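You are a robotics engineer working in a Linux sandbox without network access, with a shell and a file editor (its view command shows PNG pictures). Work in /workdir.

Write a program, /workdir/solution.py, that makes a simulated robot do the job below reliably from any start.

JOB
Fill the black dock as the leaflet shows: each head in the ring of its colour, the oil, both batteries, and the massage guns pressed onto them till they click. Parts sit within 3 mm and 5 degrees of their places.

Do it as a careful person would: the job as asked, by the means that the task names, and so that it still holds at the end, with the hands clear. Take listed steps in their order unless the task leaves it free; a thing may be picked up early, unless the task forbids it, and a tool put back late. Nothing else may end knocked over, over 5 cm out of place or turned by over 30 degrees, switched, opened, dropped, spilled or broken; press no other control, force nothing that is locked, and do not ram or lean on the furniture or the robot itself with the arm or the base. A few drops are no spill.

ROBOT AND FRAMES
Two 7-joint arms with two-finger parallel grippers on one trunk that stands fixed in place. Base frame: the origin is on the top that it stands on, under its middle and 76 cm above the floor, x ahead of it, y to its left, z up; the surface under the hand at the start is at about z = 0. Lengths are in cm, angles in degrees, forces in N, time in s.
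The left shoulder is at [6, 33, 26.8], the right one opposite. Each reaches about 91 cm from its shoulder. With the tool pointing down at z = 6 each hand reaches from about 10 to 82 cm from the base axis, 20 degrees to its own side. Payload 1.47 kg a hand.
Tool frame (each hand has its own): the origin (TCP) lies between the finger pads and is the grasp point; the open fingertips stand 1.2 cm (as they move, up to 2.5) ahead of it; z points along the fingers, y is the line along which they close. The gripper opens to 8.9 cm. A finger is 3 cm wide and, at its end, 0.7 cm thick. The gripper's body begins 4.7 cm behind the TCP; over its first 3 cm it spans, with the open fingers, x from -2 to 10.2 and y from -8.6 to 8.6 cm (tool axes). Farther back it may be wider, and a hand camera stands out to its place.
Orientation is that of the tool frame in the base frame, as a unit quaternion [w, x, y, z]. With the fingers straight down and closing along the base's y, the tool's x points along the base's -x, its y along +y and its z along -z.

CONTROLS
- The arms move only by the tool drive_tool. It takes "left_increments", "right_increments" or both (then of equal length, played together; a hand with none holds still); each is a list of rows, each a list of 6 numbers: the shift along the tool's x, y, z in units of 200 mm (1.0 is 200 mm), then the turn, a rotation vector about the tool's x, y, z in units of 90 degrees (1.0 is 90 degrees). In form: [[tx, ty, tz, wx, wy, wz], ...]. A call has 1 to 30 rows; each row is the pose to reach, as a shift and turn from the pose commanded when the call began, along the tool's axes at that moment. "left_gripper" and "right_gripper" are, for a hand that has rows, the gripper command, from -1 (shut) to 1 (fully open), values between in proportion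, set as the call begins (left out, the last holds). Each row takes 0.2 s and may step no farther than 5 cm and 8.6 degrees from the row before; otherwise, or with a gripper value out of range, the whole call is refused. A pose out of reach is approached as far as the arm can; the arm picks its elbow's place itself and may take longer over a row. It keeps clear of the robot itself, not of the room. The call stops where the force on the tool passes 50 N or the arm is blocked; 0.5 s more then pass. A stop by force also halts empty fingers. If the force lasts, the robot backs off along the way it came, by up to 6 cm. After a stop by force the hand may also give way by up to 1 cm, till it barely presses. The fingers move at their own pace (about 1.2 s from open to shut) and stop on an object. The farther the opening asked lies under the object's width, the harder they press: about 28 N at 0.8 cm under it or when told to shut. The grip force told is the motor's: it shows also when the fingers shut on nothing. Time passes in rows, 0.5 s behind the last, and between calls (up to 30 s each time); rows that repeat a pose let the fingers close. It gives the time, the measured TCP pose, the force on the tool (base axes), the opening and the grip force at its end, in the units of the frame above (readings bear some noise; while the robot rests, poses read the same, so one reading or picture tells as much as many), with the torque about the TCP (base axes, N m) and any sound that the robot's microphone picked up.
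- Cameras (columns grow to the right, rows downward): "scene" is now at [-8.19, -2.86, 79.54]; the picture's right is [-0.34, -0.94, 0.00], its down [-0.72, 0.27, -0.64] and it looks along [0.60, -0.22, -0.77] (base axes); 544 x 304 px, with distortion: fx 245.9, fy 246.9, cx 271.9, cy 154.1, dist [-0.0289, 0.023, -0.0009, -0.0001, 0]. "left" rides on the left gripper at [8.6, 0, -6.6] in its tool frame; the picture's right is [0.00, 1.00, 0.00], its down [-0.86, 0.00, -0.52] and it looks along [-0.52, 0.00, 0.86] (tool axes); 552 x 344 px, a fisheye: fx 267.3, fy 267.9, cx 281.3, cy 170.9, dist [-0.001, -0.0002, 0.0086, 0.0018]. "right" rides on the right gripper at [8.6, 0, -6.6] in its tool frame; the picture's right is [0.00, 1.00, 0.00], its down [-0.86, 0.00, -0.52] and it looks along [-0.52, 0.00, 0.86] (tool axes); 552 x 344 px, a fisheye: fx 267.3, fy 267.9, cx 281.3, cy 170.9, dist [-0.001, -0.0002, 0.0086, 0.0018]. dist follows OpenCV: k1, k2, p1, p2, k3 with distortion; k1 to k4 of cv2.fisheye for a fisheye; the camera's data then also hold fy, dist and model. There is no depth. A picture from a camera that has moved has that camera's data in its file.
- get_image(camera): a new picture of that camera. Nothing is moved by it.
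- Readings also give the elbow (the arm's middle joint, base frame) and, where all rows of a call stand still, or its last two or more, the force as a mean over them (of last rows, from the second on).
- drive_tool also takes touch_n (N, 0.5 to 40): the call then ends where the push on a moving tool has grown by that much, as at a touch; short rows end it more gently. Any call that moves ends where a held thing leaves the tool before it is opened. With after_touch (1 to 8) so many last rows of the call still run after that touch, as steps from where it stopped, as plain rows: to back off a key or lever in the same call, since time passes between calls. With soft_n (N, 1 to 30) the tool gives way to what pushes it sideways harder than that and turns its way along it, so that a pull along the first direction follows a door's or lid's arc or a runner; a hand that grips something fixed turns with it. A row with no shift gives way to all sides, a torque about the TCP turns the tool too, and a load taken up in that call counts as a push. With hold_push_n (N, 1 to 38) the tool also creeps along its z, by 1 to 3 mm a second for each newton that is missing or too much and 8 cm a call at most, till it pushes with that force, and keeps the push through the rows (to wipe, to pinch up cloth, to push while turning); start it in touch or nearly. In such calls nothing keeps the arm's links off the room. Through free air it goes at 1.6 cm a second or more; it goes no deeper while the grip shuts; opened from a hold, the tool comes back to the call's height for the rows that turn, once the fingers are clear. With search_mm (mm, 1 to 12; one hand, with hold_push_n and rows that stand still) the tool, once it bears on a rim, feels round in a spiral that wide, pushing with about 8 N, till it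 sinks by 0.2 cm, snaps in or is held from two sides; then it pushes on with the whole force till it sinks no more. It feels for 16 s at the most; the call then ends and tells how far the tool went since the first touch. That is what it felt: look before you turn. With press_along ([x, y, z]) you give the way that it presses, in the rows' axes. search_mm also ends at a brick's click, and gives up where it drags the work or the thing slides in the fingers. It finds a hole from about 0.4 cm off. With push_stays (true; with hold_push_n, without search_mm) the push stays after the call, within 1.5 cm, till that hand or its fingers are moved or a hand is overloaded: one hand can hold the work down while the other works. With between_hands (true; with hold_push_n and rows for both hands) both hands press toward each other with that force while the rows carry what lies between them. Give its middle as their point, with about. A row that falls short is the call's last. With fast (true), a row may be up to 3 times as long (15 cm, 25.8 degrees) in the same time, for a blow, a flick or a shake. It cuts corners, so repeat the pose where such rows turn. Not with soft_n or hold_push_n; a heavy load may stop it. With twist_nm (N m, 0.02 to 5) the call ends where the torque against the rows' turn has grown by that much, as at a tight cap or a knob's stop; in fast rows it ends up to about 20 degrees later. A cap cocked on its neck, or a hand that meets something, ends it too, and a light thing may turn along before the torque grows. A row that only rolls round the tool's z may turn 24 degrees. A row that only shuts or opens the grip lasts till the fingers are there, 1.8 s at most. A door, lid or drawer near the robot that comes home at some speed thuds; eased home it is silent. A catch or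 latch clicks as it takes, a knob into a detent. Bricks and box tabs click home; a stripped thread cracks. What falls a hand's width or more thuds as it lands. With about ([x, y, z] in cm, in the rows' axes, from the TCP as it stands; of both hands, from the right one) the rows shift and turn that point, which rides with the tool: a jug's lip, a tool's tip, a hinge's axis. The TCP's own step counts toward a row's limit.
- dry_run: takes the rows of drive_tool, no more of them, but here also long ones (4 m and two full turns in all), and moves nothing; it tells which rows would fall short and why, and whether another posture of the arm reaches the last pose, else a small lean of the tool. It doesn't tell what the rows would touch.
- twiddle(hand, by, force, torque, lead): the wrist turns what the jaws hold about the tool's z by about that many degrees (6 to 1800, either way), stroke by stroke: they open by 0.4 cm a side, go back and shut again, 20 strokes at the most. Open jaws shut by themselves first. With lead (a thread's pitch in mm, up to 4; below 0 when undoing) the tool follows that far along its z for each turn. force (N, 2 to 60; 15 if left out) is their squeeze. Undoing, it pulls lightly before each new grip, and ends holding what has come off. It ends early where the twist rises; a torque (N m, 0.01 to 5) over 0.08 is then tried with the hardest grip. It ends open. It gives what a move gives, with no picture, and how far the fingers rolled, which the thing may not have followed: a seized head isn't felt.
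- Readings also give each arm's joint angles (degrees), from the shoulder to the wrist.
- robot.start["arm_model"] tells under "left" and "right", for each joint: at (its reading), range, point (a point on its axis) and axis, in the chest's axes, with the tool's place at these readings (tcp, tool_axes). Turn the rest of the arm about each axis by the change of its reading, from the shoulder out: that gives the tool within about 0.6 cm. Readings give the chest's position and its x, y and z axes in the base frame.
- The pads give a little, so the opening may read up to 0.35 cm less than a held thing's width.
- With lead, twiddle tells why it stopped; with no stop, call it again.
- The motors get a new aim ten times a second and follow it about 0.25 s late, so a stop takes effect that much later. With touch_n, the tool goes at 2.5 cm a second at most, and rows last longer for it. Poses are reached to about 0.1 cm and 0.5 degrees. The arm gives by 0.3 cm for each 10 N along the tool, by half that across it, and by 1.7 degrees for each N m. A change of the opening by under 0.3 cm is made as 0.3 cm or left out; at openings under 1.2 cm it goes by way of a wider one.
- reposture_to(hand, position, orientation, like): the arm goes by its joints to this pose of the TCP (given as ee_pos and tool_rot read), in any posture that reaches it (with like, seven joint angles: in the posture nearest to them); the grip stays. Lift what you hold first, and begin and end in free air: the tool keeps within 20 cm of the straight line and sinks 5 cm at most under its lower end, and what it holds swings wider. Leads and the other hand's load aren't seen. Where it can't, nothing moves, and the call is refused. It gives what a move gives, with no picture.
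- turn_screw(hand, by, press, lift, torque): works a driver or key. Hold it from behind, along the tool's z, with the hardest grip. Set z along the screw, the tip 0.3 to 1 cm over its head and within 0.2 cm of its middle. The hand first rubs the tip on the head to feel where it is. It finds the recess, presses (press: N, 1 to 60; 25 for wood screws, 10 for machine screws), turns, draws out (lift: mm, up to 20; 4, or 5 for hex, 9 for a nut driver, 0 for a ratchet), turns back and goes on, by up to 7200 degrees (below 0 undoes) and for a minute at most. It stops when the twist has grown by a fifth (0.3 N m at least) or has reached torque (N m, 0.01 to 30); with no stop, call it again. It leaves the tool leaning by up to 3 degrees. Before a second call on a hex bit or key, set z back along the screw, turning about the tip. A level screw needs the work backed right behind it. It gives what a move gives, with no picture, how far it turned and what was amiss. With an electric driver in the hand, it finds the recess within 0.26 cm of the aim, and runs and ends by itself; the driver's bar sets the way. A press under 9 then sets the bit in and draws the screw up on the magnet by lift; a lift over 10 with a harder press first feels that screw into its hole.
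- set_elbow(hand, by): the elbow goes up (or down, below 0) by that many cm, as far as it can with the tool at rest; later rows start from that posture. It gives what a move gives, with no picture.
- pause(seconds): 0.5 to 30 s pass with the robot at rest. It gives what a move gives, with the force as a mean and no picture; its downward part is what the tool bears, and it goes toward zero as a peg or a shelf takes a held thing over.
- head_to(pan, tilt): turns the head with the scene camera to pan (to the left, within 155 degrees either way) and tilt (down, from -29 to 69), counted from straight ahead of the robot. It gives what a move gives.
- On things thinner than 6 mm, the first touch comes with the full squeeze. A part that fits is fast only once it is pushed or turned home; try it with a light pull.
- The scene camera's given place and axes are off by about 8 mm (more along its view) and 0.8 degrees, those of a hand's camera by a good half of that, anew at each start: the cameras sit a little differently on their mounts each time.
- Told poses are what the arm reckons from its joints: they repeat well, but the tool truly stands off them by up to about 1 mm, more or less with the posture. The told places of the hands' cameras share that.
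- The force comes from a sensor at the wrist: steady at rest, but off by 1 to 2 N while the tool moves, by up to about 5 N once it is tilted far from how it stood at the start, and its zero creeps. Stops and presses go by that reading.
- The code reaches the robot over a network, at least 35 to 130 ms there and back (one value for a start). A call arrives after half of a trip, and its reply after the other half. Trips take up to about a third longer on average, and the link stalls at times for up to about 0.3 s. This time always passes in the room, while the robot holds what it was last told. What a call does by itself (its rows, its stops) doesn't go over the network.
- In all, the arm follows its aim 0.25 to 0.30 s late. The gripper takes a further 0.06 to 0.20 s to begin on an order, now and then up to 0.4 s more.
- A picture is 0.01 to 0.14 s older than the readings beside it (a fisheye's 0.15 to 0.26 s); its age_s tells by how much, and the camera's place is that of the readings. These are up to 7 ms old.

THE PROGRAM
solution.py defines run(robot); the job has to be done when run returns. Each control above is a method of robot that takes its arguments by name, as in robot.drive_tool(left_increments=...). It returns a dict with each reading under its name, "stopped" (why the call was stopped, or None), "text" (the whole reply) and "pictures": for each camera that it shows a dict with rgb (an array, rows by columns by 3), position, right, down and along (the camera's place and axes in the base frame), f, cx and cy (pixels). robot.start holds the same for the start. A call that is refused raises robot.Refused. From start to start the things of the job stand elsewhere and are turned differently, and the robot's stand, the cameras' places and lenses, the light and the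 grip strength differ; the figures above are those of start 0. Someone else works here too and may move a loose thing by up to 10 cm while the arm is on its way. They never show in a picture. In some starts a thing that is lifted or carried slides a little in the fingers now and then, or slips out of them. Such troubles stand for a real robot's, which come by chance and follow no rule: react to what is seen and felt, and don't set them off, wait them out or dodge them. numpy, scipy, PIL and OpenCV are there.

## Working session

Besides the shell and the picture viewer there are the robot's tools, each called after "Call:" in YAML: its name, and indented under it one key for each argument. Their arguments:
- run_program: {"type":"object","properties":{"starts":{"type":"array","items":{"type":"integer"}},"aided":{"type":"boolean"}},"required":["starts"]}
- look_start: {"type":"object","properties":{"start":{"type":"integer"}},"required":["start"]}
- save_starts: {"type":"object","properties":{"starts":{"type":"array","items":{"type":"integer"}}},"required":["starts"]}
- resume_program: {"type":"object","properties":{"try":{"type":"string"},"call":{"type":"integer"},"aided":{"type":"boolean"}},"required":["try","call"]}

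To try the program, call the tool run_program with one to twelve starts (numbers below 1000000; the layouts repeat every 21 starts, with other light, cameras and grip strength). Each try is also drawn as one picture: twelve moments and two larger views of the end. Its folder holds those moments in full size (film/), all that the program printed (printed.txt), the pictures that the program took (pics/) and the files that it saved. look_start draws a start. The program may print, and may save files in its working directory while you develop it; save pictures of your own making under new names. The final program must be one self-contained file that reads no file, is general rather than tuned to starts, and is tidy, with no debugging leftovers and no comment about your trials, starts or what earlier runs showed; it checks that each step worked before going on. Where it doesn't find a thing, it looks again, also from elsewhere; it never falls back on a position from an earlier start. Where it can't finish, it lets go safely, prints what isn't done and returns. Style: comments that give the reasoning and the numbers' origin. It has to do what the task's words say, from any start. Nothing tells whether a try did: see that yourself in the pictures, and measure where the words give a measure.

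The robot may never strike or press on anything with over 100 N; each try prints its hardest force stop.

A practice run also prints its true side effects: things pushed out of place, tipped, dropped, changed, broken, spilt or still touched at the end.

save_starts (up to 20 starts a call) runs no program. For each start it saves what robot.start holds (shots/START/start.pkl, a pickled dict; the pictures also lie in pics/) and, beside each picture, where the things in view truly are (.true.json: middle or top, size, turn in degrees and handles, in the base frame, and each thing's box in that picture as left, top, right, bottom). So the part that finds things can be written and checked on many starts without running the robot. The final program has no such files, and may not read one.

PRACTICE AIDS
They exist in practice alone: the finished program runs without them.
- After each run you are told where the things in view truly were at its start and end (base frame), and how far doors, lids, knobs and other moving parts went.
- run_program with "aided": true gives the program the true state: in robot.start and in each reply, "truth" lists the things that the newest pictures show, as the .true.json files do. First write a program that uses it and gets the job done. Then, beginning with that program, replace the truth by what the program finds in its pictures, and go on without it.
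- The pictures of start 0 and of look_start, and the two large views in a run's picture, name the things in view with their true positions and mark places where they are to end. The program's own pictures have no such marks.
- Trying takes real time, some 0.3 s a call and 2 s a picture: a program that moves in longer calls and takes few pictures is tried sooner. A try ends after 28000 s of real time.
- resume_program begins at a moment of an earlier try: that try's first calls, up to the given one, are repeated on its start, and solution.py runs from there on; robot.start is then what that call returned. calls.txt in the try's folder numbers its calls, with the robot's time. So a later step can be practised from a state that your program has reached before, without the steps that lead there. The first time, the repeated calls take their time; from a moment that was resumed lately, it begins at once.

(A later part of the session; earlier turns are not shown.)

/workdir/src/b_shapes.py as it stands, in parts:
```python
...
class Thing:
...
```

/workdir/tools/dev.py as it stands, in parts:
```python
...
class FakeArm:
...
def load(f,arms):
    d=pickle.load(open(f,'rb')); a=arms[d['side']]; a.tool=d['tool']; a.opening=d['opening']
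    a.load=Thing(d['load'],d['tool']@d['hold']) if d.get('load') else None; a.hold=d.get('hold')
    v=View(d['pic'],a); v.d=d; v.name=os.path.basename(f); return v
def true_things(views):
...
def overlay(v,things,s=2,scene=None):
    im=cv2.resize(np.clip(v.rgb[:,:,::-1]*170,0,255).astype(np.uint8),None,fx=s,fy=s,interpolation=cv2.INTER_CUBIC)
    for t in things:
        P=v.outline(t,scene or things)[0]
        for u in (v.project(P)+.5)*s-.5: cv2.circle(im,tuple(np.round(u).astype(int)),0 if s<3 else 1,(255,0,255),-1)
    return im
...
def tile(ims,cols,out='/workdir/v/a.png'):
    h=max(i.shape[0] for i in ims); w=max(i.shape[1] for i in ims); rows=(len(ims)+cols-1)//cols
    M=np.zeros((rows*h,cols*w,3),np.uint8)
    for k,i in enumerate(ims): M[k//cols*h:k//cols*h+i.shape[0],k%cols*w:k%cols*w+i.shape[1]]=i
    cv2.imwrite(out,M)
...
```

```bash
cd /workdir; cut -c1-330 runs/015_start8/log.txt | head -150
```

```text
[c4 t11 r7] calibrate r 
[c4 t11 r7] get_bearings r 
[c7 t15 r12]  search [1] [ 56 -30   0] not: leaflet 0.48 hunches []
      found dock 0.88 [ 55.51 -21.55   1.42] yaw 12 tilt 0 err[0.21 0.25 0.02] y0 t0/0 
[c10 t21 r18]  search [2] [ 32 -12   5] not: leaflet 0.26 hunches []
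[c13 t26 r23]  search [3] [56 -5  0] not: leaflet 0.33 hunches []
[c16 t31 r27]  search [4] [ 34 -25   5] not: leaflet 0.48 hunches []
[c25 t51 r42]  mount [0.25 0.18 0.17] [-0.22 -0.15 -0.04] ['0.85', '0.91', '0.85', '0.84', '0.91', '0.82'] err[-0.08  0.05  0.02] y0 t0/0
[c25 t51 r42] survey r 
[c35 t76 r58]  check [8, 9, 10] 
[c35 t76 r79]  search [8, 9, 10] [ 60 -50   3] not: leaflet 0.25 battery 0.00 gun 0.30 ball 0.30 flat 0.22 fork 0.00 tray 0.29 hunches []
      found oil 0.63 [ 57.59 -41.68   5.37] yaw 2 tilt 0 err[-0.11  0.02 -0.03] y-0 t0/0 
      found battery 0.57 [ 58.8  -62.62   4.01] yaw 93 tilt 0 err[ 0.    0.08 -0.09] y0 t0/0 
      found gun 0.76 [ 58.22 -52.23   5.95] yaw -177 tilt 0 err[ 0.02 -0.03 -0.05] y0 t0/0 
      found bullet 0.83 [ 66.43 -43.77   3.83] yaw 1 tilt 0 err[-0.07  0.03  0.03] y0 t0/0 
      found wedge 0.75 [ 67.35 -59.7    3.6 ] yaw 93 tilt 0 err[-0.05  0.1  -0.  ] y-0 t0/0 
      found cushion 0.83 [ 65.98 -49.28   3.47] yaw 2 tilt 0 err[-0.02  0.12 -0.03] y-0 t0/0 
      found tray 0.84 [ 62.18 -51.96   0.95] yaw 94 tilt 0 err[-0.02  0.14 -0.05] y1 t0/0 
[c44 t118 r106]  check [11, 12, 13] 
[c44 t118 r115]  search [11, 12, 13] [60  4  3] not: leaflet 0.25 hunches []
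      found battery 0.56 [56.85 16.59  4.01] yaw 95 tilt 0 err[-0.15 -0.01 -0.09] y1 t0/0 
      found gun 0.79 [57.71  6.17  5.95] yaw 5 tilt 0 err[-0.09  0.07 -0.05] y1 t0/0 
      found ball 0.93 [67.   -1.04  3.84] yaw 7 tilt 0 err[-0.1   0.06 -0.06] y0 t0/0 
      found flat 0.86 [65.71 14.92  2.97] yaw 8 tilt 0 err[-0.09  0.02 -0.03] y0 t0/0 
      found fork 0.83 [66.35  6.95  3.65] yaw 95 tilt 0 err[-0.05  0.05  0.05] y1 t0/0 
      found tray 0.87 [61.55  6.42  0.95] yaw 95 tilt 0 err[-0.25 -0.08 -0.05] y1 t0/0 
[c44 t118 r116] fetch r cushion
[c44 t118 r117] take r cushion [ 66.  -49.3   6.4] y-133 l0 c1.52 q[ 21.  44.  28.  62. -15.  77. -69.]
[c47 t136 r128]  check [14] oil 0.85/1 d0.03 a1.0  | battery 0.90/1 d0.13 a0.4  | gun 0.89/1 d0.04 a1.0  | bullet 0.88/1 d0.04 a0.8  | wedge 0.94/1 d0.13 a1.7  | cushion 0.85/1 d0.07 a0.1 err[ 0.03  0.06 -0.02] y-0 t0/0 | tray 0.77/1 d0.15 a0.2 
[c49 t141 r132]  feel left -0.04 F [-0.4  0.1  0.1] off [-0.08 -0.01 -0.04]
[c53 t147 r138]  hold 15 cushion ['0.61', '0.61'] d [-0.05  0.07  0.02] rot [-0.3 -0.5 -0. ] w3.44 err[ 0.01  0.01 -0.05] y-0 t1/1
[c53 t147 r138] put r 
[c56 t153 r145]  hold 16 cushion ['0.65', '0.46'] d [-0.01  0.01  0.03] rot [0.3 0.3 0. ] w3.44 err[-0.02 -0.09 -0.14] y-0 t1/1
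[c56 t153 r145]  check [16] dock 0.80/1 d0.09 a0.1 err[-0.03 -0.03  0.02] y-0 t0/0
[c56 t153 r145] lower r cushion [ 62.9 -21.6   6.9] y-138 l0 c0.87 q[  2.  28.  11. 100.  -6.  52. -27.]
[c58 t162 r153]    drive_tool STOP stopped in row 30 (right hand): the force on the tool changed by as much as was asked; the commanded pose now lies on the row's line, as far along as the tool got HEARD None F [-0.4  0.1  0.5] w 3.44 [ 62.86 -21.56   6.82]
[c58 t162 r153]  feel left 0.23 F [-0.4  0.1  0.5] off [-0.01 -0.01  0.23]
[c62 t166 r157]  check [17] dock 0.85/1 d0.04 a0.1 err[-0.05  0.01  0.02] y-0 t0/0 | cushion 0.90/1 d0.31 a1.9 err[0.12 0.1  0.21] y-0 t2/0
[c62 t166 r157] fetch r wedge
[c62 t166 r157] take r wedge [ 67.5 -59.7   7.4] y-175 l0 c3.00 q[  2.  26.  11.  98.  -6.  56. -27.]
[c65 t172 r162]  check [18] battery 0.76/1 d0.09 a1.4  | bullet 0.87/1 d0.10 a0.6  | wedge 0.81/1 d0.14 a0.4 err[-0.04  0.03  0.  ] y1 t0/0 | tray 0.80/1 d0.30 a0.0 
[c67 t178 r165]  feel left 0.00 F [-0.5  0.  -0.1] off [-0.01  0.    0.  ]
[c71 t183 r171]  hold 19 wedge ['0.85', '0.53'] d [ 0.12  0.06 -0.07] rot [ 0.1 -0.4  1.1] w4.16 err[ 0.05 -0.03  0.17] y0 t1/0
[c71 t183 r171] put r 
[c74 t190 r180]  hold 20 wedge ['0.82', '0.56'] d [ 0.04 -0.01  0.14] rot [ 0.2 -1.3 -0.7] w4.19 err[-0.08 -0.11  0.26] y-0 t1/0
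[c74 t190 r180]  check [20] dock 0.87/1 d0.04 a0.0 err[-0.09  0.03  0.02] y-0 t0/0 | cushion 0.82/1 d0.17 a1.4 
[c74 t190 r180] lower r wedge [ 55.5 -22.9   7.8] y102 l2 c0.87 q[ 16.  15.  -5. 118.   1.  47.  88.]
[c76 t198 r189]    drive_tool STOP stopped in row 28 (right hand): the force on the tool changed by as much as was asked; the commanded pose now lies on the row's line, as far along as the tool got HEARD None F [ 0.5 -0.8  0.4] w 4.19 [ 55.48 -22.91   8.12]
[c76 t198 r189]  feel left 0.58 F [ 0.5 -0.8  0.4] off [-0.02 -0.05  0.58]
[c80 t202 r194]  check [21] dock 0.91/1 d0.03 a0.0 err[-0.07  0.05  0.02] y-0 t0/0 | cushion 0.85/1 d0.20 a1.2  | wedge 0.87/1 d0.14 a2.7 err[-0.05 -0.03  0.09] y0 t3/0
[c80 t202 r194] fetch r fork
[c80 t202 r194] take r fork [66.1  6.9  7.2] y-175 l15 c1.91 q[ 18.  12.  -5. 116.  -1.  53.  90.]
[c83 t210 r199]  check [22] gun 0.98/1 d0.11 a0.1  | ball 1.00/1 d0.09 a0.6  | flat 0.97/1 d0.13 a0.6  | fork 0.86/1 d0.10 a0.0 err[-0.07 -0.06  0.05] y1 t0/0 | tray 0.95/1 d0.07 a0.0 
[c85 t215 r202]  feel left 0.04 F [-0.3 -0.3 -0.2] off [-0.06 -0.07  0.03]
[c89 t220 r208]  hold 23 fork ['0.89', '0.88'] d [0.04 0.01 0.17] rot [0.7 0.9 0.5] w4.32 err[-0.13 -0.12 -0.16] y0 t1/0
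[c89 t220 r208] put r 
[c92 t228 r216]  hold 24 fork ['0.90', '0.52'] d [-0.03  0.02  0.03] rot [-0.9  0.9  0.1] w4.32 err[-0.13  0.11 -0.16] y-0 t1/1
[c92 t228 r216]  check [24] dock 0.88/1 d0.05 a0.1 err[-0.08  0.1   0.02] y-0 t0/0 | cushion 0.76/1 d0.12 a1.2  | wedge 0.83/1 d0.17 a2.9 
[c92 t228 r216] lower r fork [ 48.1 -24.4   7.8] y103 l13 c0.87 q[ 26.   4.  -9. 133. -18.  47. 108.]
[c94 t237 r223]    drive_tool STOP stopped in row 30 (right hand): the force on the tool changed by as much as was asked; the commanded pose now lies on the row's line, as far along as the tool got HEARD None F [-0.5 -0.1  0.3] w 4.32 [ 48.12 -24.39   7.67]
[c94 t237 r223]  feel left 0.16 F [-0.5 -0.1  0.3] off [-0.02  0.01  0.16]
[c98 t241 r227]  check [25] dock 0.91/1 d0.02 a0.0 err[-0.09  0.1   0.02] y0 t0/0 | cushion 0.80/1 d0.08 a1.6  | wedge 0.86/1 d0.20 a2.9  | fork 0.94/1 d0.05 a1.2 err[-0.19  0.08  0.01] y1 t0/0
[c98 t241 r227] fetch r bullet
[c98 t241 r228] take r bullet [ 66.4 -43.7   5.6] y105 l0 c1.24 q[ 27.   0.  -8. 132. -17.  51. 108.]
[c101 t247 r232]  check [26] oil 0.75/1 d0.04 a1.8  | gun 0.97/1 d0.03 a1.4  | bullet 0.88/1 d0.10 a0.5 err[-0.06  0.    0.03] y0 t0/0
[c103 t252 r234]  feel left 0.05 F [-0.2 -0.3 -0.3] off [-0.04  0.06  0.05]
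[c107 t258 r240]  hold 27 bullet ['0.76', '0.60'] d [-0.02  0.07  0.12] rot [ 1.  -0.3  0.1] w2.32 err[-0.12  0.13 -0.06] y0 t1/0
[c107 t258 r240] put r 
[c110 t263 r246]  hold 28 bullet ['0.61', '0.62'] d [ 0.08 -0.05 -0.1 ] rot [-2.  -2.4 -0.3] w2.32 err[-0.1  -0.01  0.05] y0 t3/1
[c110 t263 r246]  check [28] dock 0.84/1 d0.08 a0.1 err[-0.1   0.02  0.02] y-0 t0/0 | wedge 1.00/1 d0.21 a2.3  | fork 0.88/1 d0.11 a2.3 
[c110 t263 r246] lower r bullet [ 64.  -27.1   6. ] y102 l3 c0.60 q[ 16.  31. -12.  97.   7.  54.  79.]
[c112 t269 r251]    drive_tool STOP stopped in row 19 (right hand): the force on the tool changed by as much as was asked; the commanded pose now lies on the row's line, as far along as the tool got HEARD None F [-0.8 -0.1 -0.3] w 2.32 [ 64.   -27.09   7.71]
[c112 t269 r251]  feel left 2.00 F [-0.8 -0.1 -0.3] off [0.   0.05 2.  ]
Looking again: the bullet did not go down
[c112 t269 r251] recover r 
[c113 t270 r252] put r 
[c116 t274 r257]  hold 29 bullet ['0.68', '0.62'] d [ 0.13  0.06 -0.18] rot [ 1.1  1.6 -0.1] w2.32 err[-0.11 -0.07  0.24] y0 t2/3
[c116 t274 r257]  check [29] dock 0.80/1 d0.02 a0.0 err[-0.12  0.    0.02] y-0 t0/0 | wedge 0.97/1 d0.17 a2.1  | fork 0.92/1 d0.05 a2.0 
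[c116 t274 r257] lower r bullet [ 64.  -27.1   5.8] y102 l1 c0.49 q[ 18.  29. -13. 100.   4.  50.  82.]
[c118 t282 r264]    drive_tool STOP stopped in row 29 (right hand): the force on the tool changed by as much as was asked; the commanded pose now lies on the row's line, as far along as the tool got HEARD None F [-0.5 -0.2 -0.2] w 2.32 [ 64.06 -27.11   6.06]
[c118 t282 r264]  feel left 0.53 F [-0.5 -0.2 -0.2] off [ 0.01 -0.05  0.53]
[c122 t286 r268]  check [30] dock 0.81/1 d0.04 a0.0 err[-0.08 -0.01  0.02] y-0 t0/0 | cushion 0.76/1 d0.21 a2.6  | wedge 0.88/1 d0.13 a1.5  | fork 0.83/1 d0.10 a2.2  | bullet 0.80/1 d0.20 a2.0 err[-0.    0.09  0.19] y0 t2/0
[c122 t286 r268] fetch r flat
[c122 t286 r268] take r flat [64.8 14.1  6.1] y-142 l15 c0.91 q[ 17.  28. -13.  97.   6.  56.  81.]
[c125 t295 r274]  check [31] ball 0.97/1 d0.10 a0.1  | flat 1.00/1 d0.11 a1.8 err[-0.01 -0.05 -0.03] y0 t0/0 | tray 0.88/1 d0.12 a0.0 
[c127 t300 r277]  feel left 0.00 F [-0.4 -0.2 -0.5] off [-0.05  0.06  0.  ]
[c131 t306 r282]  hold 32 flat ['0.97', '0.80'] d [-0.14  0.09  0.18] rot [-1.2 -1.   0.1] w3.76 err[-0.06 -0.16 -0.22] y0 t1/0
[c131 t306 r282] put r 
[c134 t314 r289]  hold 33 flat ['0.94', '0.30'] d [ 0.08 -0.01 -0.04] rot [-0.1  1.8  0.1] w3.76 err[-0.01 -0.02 -0.14] y0 t1/1
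[c134 t314 r290]  check [33] dock 0.96/1 d0.00 a0.1 err[-0.08 -0.    0.02] y0 t0/0 | oil 0.80/1 d0.11 a2.1  | cushion 0.94/1 d0.19 a0.8  | wedge 0.90/1 d0.27 a4.8  | fork 0.98/1 d0.05 a1.4  | bullet 0.96/1 d0.18 a2.3 
[c134 t314 r290] lower r flat [ 55.9 -29.6   6.7] y-138 l14 c0.87 q[-12.  10.  13. 130.  18.  31. -56.]
[c136 t322 r296]    drive_tool STOP stopped in row 30 (right hand): the force on the tool changed by as much as was asked; the commanded pose now lies on the row's line, as far along as the tool got HEARD None F [-0.3 -0.1 -0.2] w 3.76 [ 55.97 -29.62   6.61]
[c136 t322 r296]  feel left 0.20 F [-0.3 -0.1 -0.2] off [ 0.09 -0.02  0.19]
[c140 t327 r300]  check [34] dock 0.92/1 d0.01 a0.0 err[-0.09 -0.    0.02] y-0 t0/0 | oil 0.82/1 d0.01 a0.1  | wedge 0.78/1 d0.17 a3.0  | fork 0.95/1 d0.06 a1.9  | bullet 0.88/1 d0.16 a0.9  | flat 0.99/1 d0.05 a1.1 err[-0.06 -0.   -0.02] y0 t1/0
[c140 t327 r300] fetch r ball
[c140 t327 r301] take r ball [66.8 -1.2  6.3] y-158 l15 c1.76 q[-12.   5.  12. 131.  17.  36. -56.]
[c143 t333 r305]  check [35] gun 0.77/1 d0.07 a1.5  | ball 1.00/1 d0.11 a1.3 err[-0.11 -0.04 -0.06] y0 t0/0 | tray 0.72/1 d0.02 a0.8 
[c145 t338 r308]  feel left 0.04 F [-0.2 -0.1 -0.5] off [ 0.02 -0.02  0.05]
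[c149 t344 r313]  hold 36 ball ['0.92', '0.76'] d [0.01 0.06 0.05] rot [0.4 0.2 0.1] w4.09 err[-0.03 -0.08 -0.03] y-0 t0/0
[c149 t344 r313] put r 
[c152 t351 r320]  hold 37 ball ['0.96', '0.89'] d [-0.01 -0.02 -0.06] rot [-0.1 -1.5  0.1] w4.09 err[-0.08 -0.08  0.05] y0 t1/0
[c152 t351 r320]  check [37] oil 0.76/1 d0.06 a0.7  | wedge 0.82/1 d0.26 a4.0  | fork 0.95/1 d0.12 a2.3  | LOST flat 0.80/1 d0.61 a1.6 err[ 0.05 -0.05 -0.61] y0 t2/0
[c152 t351 r320] survey r 
[c156 t360 r329]  hold 38 ball ['0.87', '0.81'] d [0.   0.   0.03] rot [ 0.3  1.  -0.2] w4.09 err[-0.04  0.1   0.06] y-0 t11/11
[c159 t367 r335]  hold 39 ball ['0.85', '0.74'] d [ 0.07  0.02 -0.03] rot [-0.9  4.2 -0.1] w4.03 err[ 0.05 -0.08  0.06] y0 t12/8
[c162 t374 r341]  hold 40 ball ['0.84', '0.75'] d [-0.1   0.01 -0.01] rot [ 2.  -3.9  0.3] w4.03 err[ 0.08 -0.02 -0.02] y-0 t11/11
[c162 t374 r341]  check [38, 39, 40] dock 0.73/3 d0.09 a0.1 err[-0.11  0.09  0.02] y0 t0/0 | oil 0.71/2 d0.06 a0.4 err[-0.02  0.06 -0.03] y-0 t0/0 | cushion 0.66/2 d0.05 a2.4 err[-0.05  0.02 -0.06] y-0 t2/0 | wedge 0.82/2 d0.15 a0.9 err[-0.12  0.14  0.09] y1 t1/0 | fork 0.82/1 d0.08 a0.7 err[-0.2   0.03  0.03] y2 t1/0 | bullet 0
[c162 t374 r343]  search [38, 39, 40] [ 57. -29.   3.] not: leaflet 0.32 hunches []
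      found flat 0.79 [ 56.75 -28.73   3.21] yaw 4 tilt 0 err[-0.05  0.07 -0.19] y-0 t0/0 RIDER
[c162 t374 r343] put r 
[c165 t381 r350]  hold 41 ball ['0.96', '0.68'] d [ 0.01 -0.03 -0.02] rot [1.1 0.8 0.5] w4.03 err[ 0.07 -0.02  0.08] y-0 t2/0
[c165 t381 r350]  check [41] dock 0.89/1 d0.10 a0.0 err[-0.03  0.03  0.02] y0 t0/0 | cushion 0.76/1 d0.09 a1.5  | fork 1.00/1 d0.16 a1.5  | bullet 1.00/1 d0.15 a1.5  | flat 0.97/1 d0.15 a0.4 
[c165 t381 r350] lower r ball [ 49.3 -30.6   6.7] y-92 l15 c0.87 q[  -4.    3.    2.  136.   23.   41. -107.]
[c167 t389 r357]    drive_tool STOP stopped in row 29 (right hand): the force on the tool changed by as much as was asked; the commanded pose now lies on the row's line, as far along as the tool got HEARD None F [ 0.1 -0.2 -0.2] w 4.03 [ 49.24 -30.57   6.77]
[c167 t389 r357]  feel left 0.37 F [ 0.1 -0.2 -0.2] off [-0.03  0.05  0.37]
[c171 t394 r361]  check [42] cushion 0.75/1 d0.12 a1.4  | wedge 0.74/1 d0.23 a0.7  | fork 0.95/1 d0.02 a1.3  | bullet 0.97/1 d0.05 a0.6  | flat 0.87/1 d0.08 a1.2  | ball 1.00/1 d0.09 a0.2 err[-0.04  0.05  0.02] y-0 t0/0
[c171 t394 r361] fetch r oil
[c171 t394 r362] take r oil [ 57.7 -41.6   7.9] y-98 l0 c3.00 q[  -6.   -2.    1.  136.   21.   45. -107.]
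[c174 t398 r365]  check [43] oil 0.85/1 d0.03 a0.0 err[ 0.01  0.05 -0.03] y-0 t0/0 | gun 0.86/1 d0.14 a0.4  | tray 0.90/1 d0.38 a0.1  | ball 1.00/1 d0.06 a0.4 
[c176 t404 r368]  feel left -0.02 F [ 0.2 -0.4 -0.9] off [ 0.05 -0.03 -0.02]
[c180 t409 r374]  hold 44 oil ['0.78', '0.48'] d [-0.18  0.06  0.13] rot [ 0.9  0.5 -0.4] w3.20 err[ 0.09 -0.12 -0.12] y0 t1/1
[c180 t409 r374] put r 
[c183 t415 r380]  hold 45 oil ['0.84', '0.54'] d [ 0.03 -0.03  0.02] rot [-0.   0.3 -0.7] w3.20 err[ 0.   -0.16 -0.18] y-0 t0/1
[c183 t415 r380]  check [45] cushion 0.85/1 d0.18 a2.0  | bullet 0.93/1 d0.08 a0.8 
[c183 t415 r381] lower r oil [ 54.  -15.7   8.5] y-94 l1 c0.95 q[ 11.  15.  10. 117.  -4.  48. -63.]
[c185 t424 r390]    drive_tool STOP stopped in row 30 (right hand): the force on the tool changed by as much as was asked; the commanded pose now lies on the row's line, as far along as the tool got HEARD None F [ 0.6 -1.2 -0.7] w 3.2 [ 53.97 -15.71   8.35]
[c185 t424 r390]  feel left 0.16 F [ 0.6 -1.2 -0.7] off [ 0.02 -0.    0.16]
[c189 t428 r394]  check [46] dock 0.77/1 d0.03 a0.0 err[-0.02  0.05  0.02] y0 t0/0 | cushion 0.87/1 d0.15 a1.5  | wedge 0.90/1 d0.08 a1.4  | bullet 0.98/1 d0.10 a0.7  | flat 0.91/1 d0.06 a0.5  | ball 0.85/1 d0.06 a0.7  | LOST oil 0.69/1 d0.43 a6.3 err[ 0.02  0.29 -0.16] y0 t6/0
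[c189 t428 r394] survey r 
[c199 t452 r412]  check [47, 48, 49] dock 0.71/3 d0.03 a0.1 err[-0.04  0.03  0.02] y0 t0/0 | cushion 0.87/2 d0.22 a4.9 err[-0.06 -0.15 -0.01] y0 t5/0 | wedge 0.84/3 d0.04 a1.1 err[-0.04  0.1   0.03] y1 t0/0 | fork 0.81/1 d0.02 a1.4 err[-0.16  0.01  0.03] y1 t1/0 | bullet 0.83/2 d0.10 a1.5 err[0.08 0.02 0.08] y-0 t2/0 | flat 0.90
[c199 t452 r413]  search [47, 48, 49] [ 54. -16.   3.] not: leaflet 0.32 hunches []
      found oil 0.82 [ 54.02 -15.81   5.74] yaw 22 tilt 0 err[-0.08 -0.01 -0.06] y-0 t0/0 RIDER
[c199 t452 r413] fetch r battery
[c199 t452 r414] take r battery [ 58.8 -62.7   6. ] y-85 l0 c0.89 q[ 21.   9.   3. 105.   4.  65. -76.]
[c202 t461 r421]  check [50] battery 0.82/1 d0.13 a1.6 err[ 0.06  0.08 -0.09] y0 t0/0 | tray 0.87/1 d0.29 a0.2 
[c204 t466 r424]  feel left 0.01 F [-0.1 -0.3 -0.7] off [0.03 0.06 0.01]
[c208 t472 r431]  hold 51 battery ['0.80', '0.62'] d [-0.03  0.12 -0.1 ] rot [ 0.3 -0.8  0.1] w4.00 err[0.12 0.07 0.04] y-0 t1/0
[c208 t472 r431] put r 
[c212 t481 r442]  hold 52 battery ['0.86', '0.86'] d [ 0.05 -0.05 -0.03] rot [0.1 0.6 0.1] w4.00 err[ 0.07 -0.08  0.1 ] y-0 t1/1
[c212 t481 r442]  check [52] cushion 0.89/1 d0.23 a3.7  | bullet 0.95/1 d0.13 a1.2  | flat 0.95/1 d0.10 a0.6 
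[c212 t481 r442] lower r battery [ 61.3 -14.3   6.3] y-168 l0 c0.94 q[ 32.  30. -16.  99.   9.  51.   1.]
[c214 t489 r451]    drive_tool STOP stopped in row 29 (right hand): the force on the tool changed by as much as was asked; the commanded pose now lies on the row's line, as far along as the tool got HEARD None F [ 1.  -1.4 -0.3] w 4.0 [ 61.33 -14.22   6.43]
[c214 t489 r451]  feel left 0.47 F [ 1.  -1.4 -0.3] off [0.03 0.04 0.47]
[c218 t493 r455]  check [53] dock 0.84/1 d0.04 a0.1 err[-0.01  0.01  0.02] y0 t0/0 | cushion 0.90/1 d0.24 a2.0  | bullet 1.00/1 d0.10 a1.4  | flat 0.92/1 d0.06 a0.9  | oil 0.90/1 d0.13 a0.9  | battery 0.84/1 d0.08 a0.5 err[ 0.01 -0.01 -0.01] y0 t0/0
[c218 t493 r455] fetch r battery
[c218 t493 r455] take r battery [56.8 16.9  6.5] y-85 l15 c0.85 q[ 32.  28. -15.  96.   8.  57.   2.]
[c221 t501 r460]  check [54] battery 0.89/1 d0.14 a0.4 err[-0.02 -0.05 -0.09] y1 t0/0
[c223 t506 r464]  feel left 0.01 F [ 0.  -0.5 -0.8] off [0.05 0.02 0.02]
[c227 t511 r471]  hold 55 battery ['0.48', '0.87'] d [-0.43  0.08  1.27] rot [ 0.8 -0.5 -0.2] w4.00 err[ 0.06 -0.08 -0.09] y0 t1/0
[c227 t511 r471] put r 
```

View /workdir/runs/015_start8/film.png

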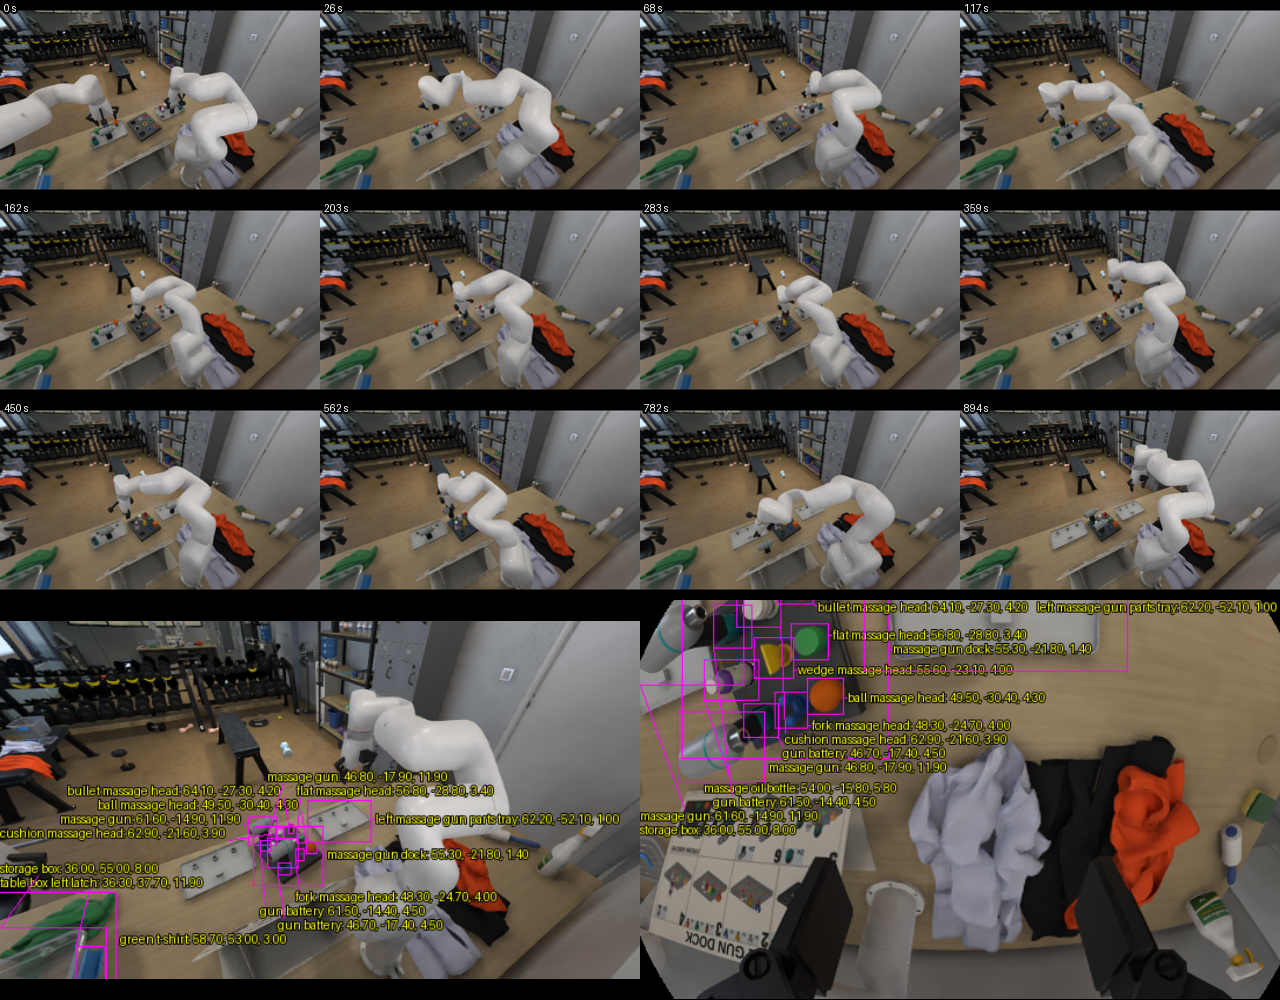

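```bash
cd /workdir; cat > tools/lg.sh <<'E'
sed -e 's/drive_tool STOP stopped in row \([0-9]*\).*HEARD/stop r\1/' -e 's/ t[0-9]* r[0-9]*\]/]/' "$1" | grep -v "stop r.* None" | grep -v "\] \(put\|fetch\|recover\) " | cut -c1-${2:-260}
E
sh tools/lg.sh runs/015_start8/log.txt 420 | sed -n '/c227/,$p'
```

```text
[c227]  hold 55 battery ['0.48', '0.87'] d [-0.43  0.08  1.27] rot [ 0.8 -0.5 -0.2] w4.00 err[ 0.06 -0.08 -0.09] y0 t1/0
[c231]  hold 56 battery ['0.88', '0.88'] d [ 0.12 -0.02 -0.03] rot [-0.2  1.2 -0.2] w4.00 err[-0.04 -0.03 -0.01] y1 t1/1
[c231]  check [56] dock 0.90/1 d0.07 a0.0 err[-0.08  0.02  0.02] y0 t0/0 | wedge 0.88/1 d0.14 a2.3  | fork 0.98/1 d0.10 a2.2  | flat 0.94/1 d0.10 a0.4  | ball 1.00/1 d0.04 a1.0  | oil 0.98/1 d0.04 a0.8 
[c231] lower r battery [ 47.  -17.3   8.2] y-168 l14 c0.94 q[ 29.  -4.  -8. 146.  -9.  23.  17.]
[c233]  feel left 0.37 F [ 0.5 -0.4 -0.5] off [0.03 0.01 0.37]
[c237]  check [57] wedge 0.94/1 d0.13 a2.9  | fork 0.97/1 d0.11 a1.1  | flat 0.96/1 d0.06 a0.4  | ball 0.94/1 d0.04 a0.5  | oil 0.89/1 d0.06 a0.4  | battery 0.95/1 d0.09 a1.0 err[-0.05 -0.06 -0.11] y1 t1/0
[c237] take r gun [ 58.3 -52.6  10.1] y-87 l0 c3.00 q[ 29. -11.  -7. 147.  -8.  30.  17.]
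[c240]  check [58] gun 0.75/1 d0.05 a0.2 err[ 0.08 -0.03 -0.05] y0 t0/0 | tray 0.98/1 d0.03 a0.2 
[c242]  feel left -0.00 F [-0.3 -0.8 -0.6] off [-0.05  0.07 -0.  ]
[c246]  hold 59 gun ['0.85', '0.79'] d [-0.02  0.13 -0.02] rot [-0.3  1.   0.1] w5.00 err[0.13 0.03 0.01] y0 t1/0
[c250]  hold 60 gun ['0.79', '0.81'] d [ 0.32 -0.09  0.28] rot [0.4 6.4 0. ] w5.00 err[ 0.   -0.21 -0.27] y-0 t7/1
[c250]  check [60] cushion 1.00/1 d0.33 a0.8  | wedge 0.84/1 d0.23 a0.4  | fork 1.00/1 d0.10 a1.9  | LOST oil 0.56/1 d0.39 a7.2 err[ 0.3  -0.21 -0.2 ] y-0 t7/0 | battery 0.83/1 d0.06 a0.9 
[c250] survey r 
[c253]  hold 61 gun ['0.76', '0.87'] d [-0.29  0.18 -0.31] rot [-3.3 -6.6  0.2] w5.00 err[-0.26 -0.04  0.09] y0 t5/4
[c256]  hold 62 gun ['0.85', '0.79'] d [-0.    0.02  0.01] rot [-0.   0.5  0.2] w4.97 err[ 0.02 -0.21 -0.01] y-1 t24/23
[c259]  hold 63 gun ['0.91', '0.93'] d [ 0.04  0.03 -0.01] rot [ 0.1  0.2 -0.2] w4.97 err[0.17 0.06 0.09] y-0 t6/4
[c259]  check [61, 62, 63] cushion 0.69/1 d0.16 a0.4 err[ 0.02  0.17 -0.08] y-0 t0/0 | fork 0.76/1 d0.11 a1.6 err[-0.03  0.04  0.03] y-0 t1/0 | bullet 0.77/2 d0.17 a0.9 err[0.04 0.18 0.15] y-0 t1/0 | flat 0.78/2 d0.10 a1.6 err[-0.02  0.09 -0.24] y0 t2/0 | ball 0.92/1 d0.07 a0.7 err[-0.03  0.03 -0.07] y0 t1/0
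[c259]  search [61, 62, 63] [ 54. -16.   3.] not: leaflet 0.24 oil 0.00 hunches []
[c263]  hold 64 gun ['0.82', '0.70'] d [-0.04 -0.02  0.  ] rot [-0.  -0.7 -0.1] w4.97 err[-0.24 -0.12 -0.03] y0 t8/10
[c266]  hold 65 gun ['0.91', '0.92'] d [-0.   -0.04  0.  ] rot [0.3 0.4 0. ] w4.97 err[-0.11 -0.14  0.07] y-0 t25/24
[c269]  hold 66 gun ['0.93', '0.93'] d [ 0.01  0.05 -0.02] rot [-0.5 -0.   0. ] w4.97 err[ 0.2  -0.07  0.06] y0 t14/11
[c269]  check [64, 65, 66] tray 0.84/1 d0.21 a0.2 err[-0.11  0.04 -0.05] y0 t0/0
[c269]  search [64, 65, 66] [ 60 -50   3] not: leaflet 0.26 hunches []
      found oil 0.70 [ 53.79 -15.63   5.73] yaw 9 tilt 0 err[-0.21  0.17 -0.07] y0 t0/0 RIDER
[c273]  hold 67 gun ['0.88', '0.88'] d [-0.1  -0.05  0.04] rot [ 0.4 -0.5 -0.1] w4.97 err[-0.28  0.05 -0.01] y0 t0/3
[c273]  check [67] cushion 1.00/1 d0.33 a0.7  | wedge 0.84/1 d0.23 a0.6  | fork 0.97/1 d0.12 a1.8  | battery 0.84/1 d0.06 a1.1  | oil 0.84/1 d0.30 a0.7 
[c273] lower r gun [ 61.3 -14.5  16. ] y102 l3 c1.40 q[ 72.  46. -75.  93.  47.  75.  68.]
[c275]  feel left 2.17 F [-0.1 -0.7 -3.2] off [ 0.02 -0.05  2.17]
Looking again: the gun did not go down
[c279]  hold 68 gun ['0.86', '0.86'] d [-0.02 -0.06  0.04] rot [ 1.1 -0.1  0. ] w4.97 err[-0.2   0.11  0.01] y0 t1/3
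[c279]  check [68] cushion 1.00/1 d0.31 a0.7  | wedge 0.84/1 d0.22 a0.4  | fork 0.91/1 d0.13 a1.4  | battery 0.82/1 d0.04 a0.8  | oil 0.85/1 d0.30 a0.5 
[c279] lower r gun [ 61.3 -14.5  16. ] y102 l2 c1.40 q[ 72.  45. -74.  92.  46.  74.  69.]
[c281]  feel left 0.44 F [-0.9 -0.9 -3. ] off [-0.03 -0.03  0.44]
[c285]  check [69] cushion 1.00/1 d0.26 a0.6  | wedge 0.71/1 d0.15 a1.6  | fork 0.86/1 d0.14 a1.1  | battery 0.65/1 d0.03 a0.4  | LOST oil 0.60/1 d0.65 a6.7 err[ 0.26 -0.2  -0.33] y0 t7/0 | gun 0.68/1 d0.31 a2.6 err[-0.24  0.28 -0.41] y3 t1/0
[c285] survey r 
[c294]  check [70, 71, 72] dock 0.74/3 d0.07 a0.1 err[-0.02  0.06  0.02] y0 t0/0 | cushion 0.81/2 d0.16 a2.1 err[ 0.08 -0.    0.06] y0 t2/0 | wedge 0.83/3 d0.07 a1.6 err[-0.02 -0.03  0.04] y1 t1/0 | fork 0.84/3 d0.07 a1.6 err[-0.04 -0.05  0.03] y-0 t0/0 | bullet 0.80/3 d0.23 a1.2 err[ 0.15 -0.06 -0.06] y-0 t1/0 | flat 0.82/3 d0.07 a0.7 err[ 0.01  0.06 -0.24] y-0 t1/0 | ball 0.94/2 d0.10 a0.4 err[ 0.    0.02 -0.1 ] y-
[c294]  search [70, 71, 72] [ 54. -16.   3.] not: leaflet 0.26 hunches []
      found oil 0.78 [ 54.02 -15.81   5.74] yaw 15 tilt 0 err[ 0.02 -0.01 -0.06] y-0 t0/0 RIDER
[c294] press r 9
[c298]  check [73] cushion 0.83/1 d0.07 a0.7  | wedge 0.79/1 d0.09 a0.9  | bullet 0.95/1 d0.11 a1.1  | flat 0.78/1 d0.09 a0.9  | gun 0.82/1 d0.27 a0.8 err[ 0.1   0.08 -0.17] y-0 t1/0 | oil 0.86/1 d0.05 a0.3 
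[c300]  feel left 0.78 F [-0.3 -0.9  0.1] off [0.01 0.01 0.78]
[c301]    press F [-0.5 -1.2  2.1] [ 61.36 -14.27  19.99]
[c302]    press F [-0.6 -1.2  5.1] [ 61.37 -14.28  19.98]
[c303]    press F [-0.5 -1.6  7.8] [ 61.37 -14.21  19.97]
[c304]    press F [-0.8 -1.3 10.5] [ 61.42 -14.22  19.97]
[c305]    press F [-0.5 -1.1 13. ] [ 61.37 -14.23  19.96]
[c306]    press F [-0.4 -0.6 15.6] [ 61.35 -14.24  19.95]
[c307]    press F [-0.1 -0.4 18. ] [ 61.37 -14.19  19.93]
[c308]    drive_tool STOP None HEARD snap F [-1.9 -1.1 21.7] w 0.0 [ 61.35 -14.26  19.85]
[c308]    press F [-1.9 -1.1 21.7] [ 61.35 -14.26  19.85]
[c309]    press F [ 0.  -0.8 -1.2] [ 61.25 -14.61  23.3 ]
[c310] take r gun [57.6  6.  10.6] y-84 l45 c0.14 q[ 152.  -38. -115.   86.  -34.   78. -153.]
[c314]  check [74] gun 0.79/1 d0.20 a1.4 err[ 0.03 -0.02 -0.05] y1 t0/0 | tray 0.91/1 d0.03 a0.8 
[c316]  feel left 0.00 F [-0.1 -0.9 -0.9] off [ 0.06 -0.03 -0.03]
[c320]  hold 75 gun ['0.62', '0.57'] d [-0.37  0.18 -0.04] rot [-1.3 -1.7 -0.8] w5.00 err[ 0.22 -0.24 -0.26] y0 t2/1
[c323]  hold 76 gun ['0.81', '0.47'] d [-0.16  0.03  0.06] rot [ 0.2 -0.1 -1.3] w4.97 err[ 0.45 -0.28 -0.23] y1 t1/6
[c323]  check [76] gun 0.83/1 d0.27 a0.3 
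[c323] lower r gun [ 46.7 -17.7  16.9] y-79 l47 c1.40 q[ 97. -36. -88. 128.  12.  57. -98.]
[c325]  feel left 2.03 F [-0.2 -0.6 -4.5] off [ 0.01 -0.01  2.03]
Looking again: the gun did not go down
[c329]  hold 77 gun ['0.77', '0.66'] d [ 0.05  0.05 -0.01] rot [-0.3  0.  -0.6] w4.97 err[ 0.52 -0.21 -0.2 ] y1 t1/7
[c329]  check [77] gun 0.85/1 d0.26 a0.4 
[c329] lower r gun [ 46.8 -17.8  16.9] y-80 l47 c1.40 q[ 97. -37. -88. 128.  12.  57. -97.]
[c331]  feel left 2.05 F [-0.2 -0.6 -4.4] off [0.   0.05 2.05]
Looking again: the gun did not go down
[c335]  hold 78 gun ['0.81', '0.81'] d [-0.17  0.02  0.02] rot [-0.5 -1.1 -0.1] w4.97 err[ 0.69 -0.26 -0.26] y1 t1/10
[c335]  check [78] battery 0.43/1 d0.04 a0.7  | gun 0.86/1 d0.30 a0.5 
[c335] lower r gun [ 46.8 -17.7  17. ] y-80 l48 c1.40 q[ 98. -37. -89. 128.  11.  58. -96.]
[c337]  feel left 2.13 F [-0.3 -0.8 -4.5] off [ 0.03 -0.03  2.13]
Looking again: the gun did not go down
[c341]  hold 79 gun ['0.69', '0.48'] d [0.04 0.02 0.09] rot [-0.6  0.9 -0. ] w4.97 err[ 0.6  -0.32 -0.28] y1 t1/11
[c341]  check [79] 
[c341] lower r gun [42.  -3.8 10.7] y-92 l47 c2.16 SPOT q[116. -36. -88. 145.  28.  20. -92.]
[c343]  feel left 0.28 F [-0.5 -0.7 -4.2] off [-0.12  0.05  0.28]
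[c347]  check [80] LOST gun 0.21/1 d0.37 a2.4 err[ 2.03 -0.05 -0.05] y-4 t0/0
[c347] survey r 
[c357]  check [81, 82, 83] battery 0.68/3 d0.11 a0.4 err[ 0.04  0.01 -0.03] y1 t0/0 | oil 0.78/3 d0.08 a0.6 err[ 0.04  0.07 -0.03] y0 t0/0
[c357]  search [81, 82, 83] [42. -4.  3.] not: leaflet 0.23 hunches []
      found gun 0.84 [40.06 -3.5   5.55] yaw 3 tilt 0 err[-0.04  0.1  -0.05] y1 t0/0 
[c357] take r gun [40.  -3.   9.7] y-87 l0 c1.90 q[112. -27. -60. 131. -26.  55. -55.]
[c360]  check [84] battery 0.80/1 d0.04 a0.9  | gun 0.81/1 d0.09 a0.2 err[ 0.05  0.08 -0.05] y1 t0/0
[c362]  feel left -0.05 F [-0.6 -1.  -1.3] off [-0.02 -0.03 -0.05]
[c366]  hold 85 gun ['0.77', '0.42'] d [ 0.01  0.09 -0.11] rot [ 0.4  0.1 -0.1] w4.97 err[0.01 0.06 0.09] y1 t1/0
[c369]  hold 86 gun ['0.81', '0.77'] d [0.02 0.02 0.03] rot [-0.3  0.  -0. ] w4.97 err[0.06 0.12 0.07] y0 t0/1
[c369]  check [86] cushion 0.73/1 d0.11 a0.9  | battery 0.77/1 d0.04 a0.7  | gun 0.88/1 d0.16 a0.6  | oil 0.82/1 d0.09 a0.9 
[c369] lower r gun [ 46.6 -17.5  15.9] y-78 l0 c1.40 q[101. -21. -74. 126. -24.  61. -62.]
[c371]  feel left 0.51 F [-0.5 -0.8 -3.9] off [-0.03  0.02  0.51]
[c375]  check [87] dock 0.87/1 d0.09 a0.0 err[-0.09  0.1   0.02] y0 t0/0 | cushion 0.73/1 d0.13 a0.9  | wedge 0.91/1 d0.11 a1.5  | flat 0.86/1 d0.08 a0.5  | gun 0.87/1 d0.15 a0.4  | oil 0.74/1 d0.10 a1.1  | gun 0.86/1 d0.17 a0.8 err[0.02 0.   0.01] y0 t1/0
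[c375] press r 10
[c379]  check [88] cushion 0.66/1 d0.02 a0.9  | fork 0.92/1 d0.09 a1.4  | flat 0.91/1 d0.10 a1.1  | ball 0.90/1 d0.11 a0.8  | gun 0.80/1 d0.10 a0.9 err[ 0.02 -0.02 -0.06] y-0 t1/0
[c381]  feel left 0.76 F [-0.7 -0.7 -0.3] off [-0.01  0.01  0.76]
[c382]    press F [-1.1 -1.1  2.9] [ 46.63 -17.38  19.97]
[c383]    press F [-1.1 -0.9  6.4] [ 46.67 -17.37  19.96]
[c384]    press F [-1.  -1.   9.8] [ 46.65 -17.37  19.95]
[c385]    press F [-0.5 -0.9 13.1] [ 46.61 -17.37  19.94]
[c386]    press F [-0.9 -1.1 16.6] [ 46.66 -17.36  19.94]
[c387]    press F [-0.8 -1.2 20. ] [ 46.64 -17.35  19.93]
[c388]    drive_tool STOP None HEARD snap F [-1.1 -1.9 22.4] w 0.0 [ 46.6  -17.4   19.83]
[c388]    press F [-1.1 -1.9 22.4] [ 46.6  -17.4   19.83]
[c389]    press F [-0.6 -0.9 -1.4] [ 46.31 -17.66  23.53]
[c390] inspect r 
[c400]  check [89, 90, 91] dock 0.87/2 d0.05 a0.1 err[-0.06  0.06  0.02] y0 t0/0 | cushion 0.75/3 d0.07 a1.1 err[-0.02  0.17  0.  ] y-0 t1/0 | wedge 0.78/3 d0.26 a4.0 err[ 0.   -0.18  0.12] y2 t4/0 | fork 0.78/2 d0.05 a1.1 err[-0.09  0.02  0.08] y1 t1/0 | bullet 0.77/3 d0.17 a1.0 err[0.01 0.14 0.19] y-0 t1/0 | flat 0.82/3 d0.05 a0.9 err[-0.04  0.04 -0.2 ] y0 t1/0 | ball 0.95/3 d0.08 a0.3 err[-0.06  0.01 -0.04] y-0 t0
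[c400] go_home r 
The dock is filled and both guns have clicked.
[c403] end
```

```bash
cd /workdir; cat >> tools/dev.py <<'E'
def loadn(run,n):
    """A saved view with its own fake arm, and the things believed at that time."""
    d=glob.glob('/workdir/runs/%s*'%run)[0]; f=d+'/p_%03d.pkl'%n; side=pickle.load(open(f,'rb'))['side']
    a=FakeArm(side); v=load(f,{side:a}); a.mount=v.d['mount']; v.things=[Thing(k,p) for k,p,_ in v.d['things']]; v.n=n
    return v
def label(im,s): cv2.putText(im,str(s),(6,22),0,.7,(0,255,255),2); return im
E
cat > /tmp/a.py <<'E'
exec(open('/workdir/tools/dev.py').read())
ims=[]
for n in (59,60,75,76,78,86):
    v=loadn('015',n); ims.append(label(overlay(v,[v.arm.load],s=1.4,scene=v.things),n))
tile(ims,2)
ims=[]
for n in (1,2,3,4):
    v=loadn('015',n); T=[t for t in true_things([v]) if t.kind=='leaflet']; ims.append(label(overlay(v,T,s=1.4),n))
tile(ims,2,'/workdir/v/b.png')
E
python /tmp/a.py
```

```text
(no output)
```

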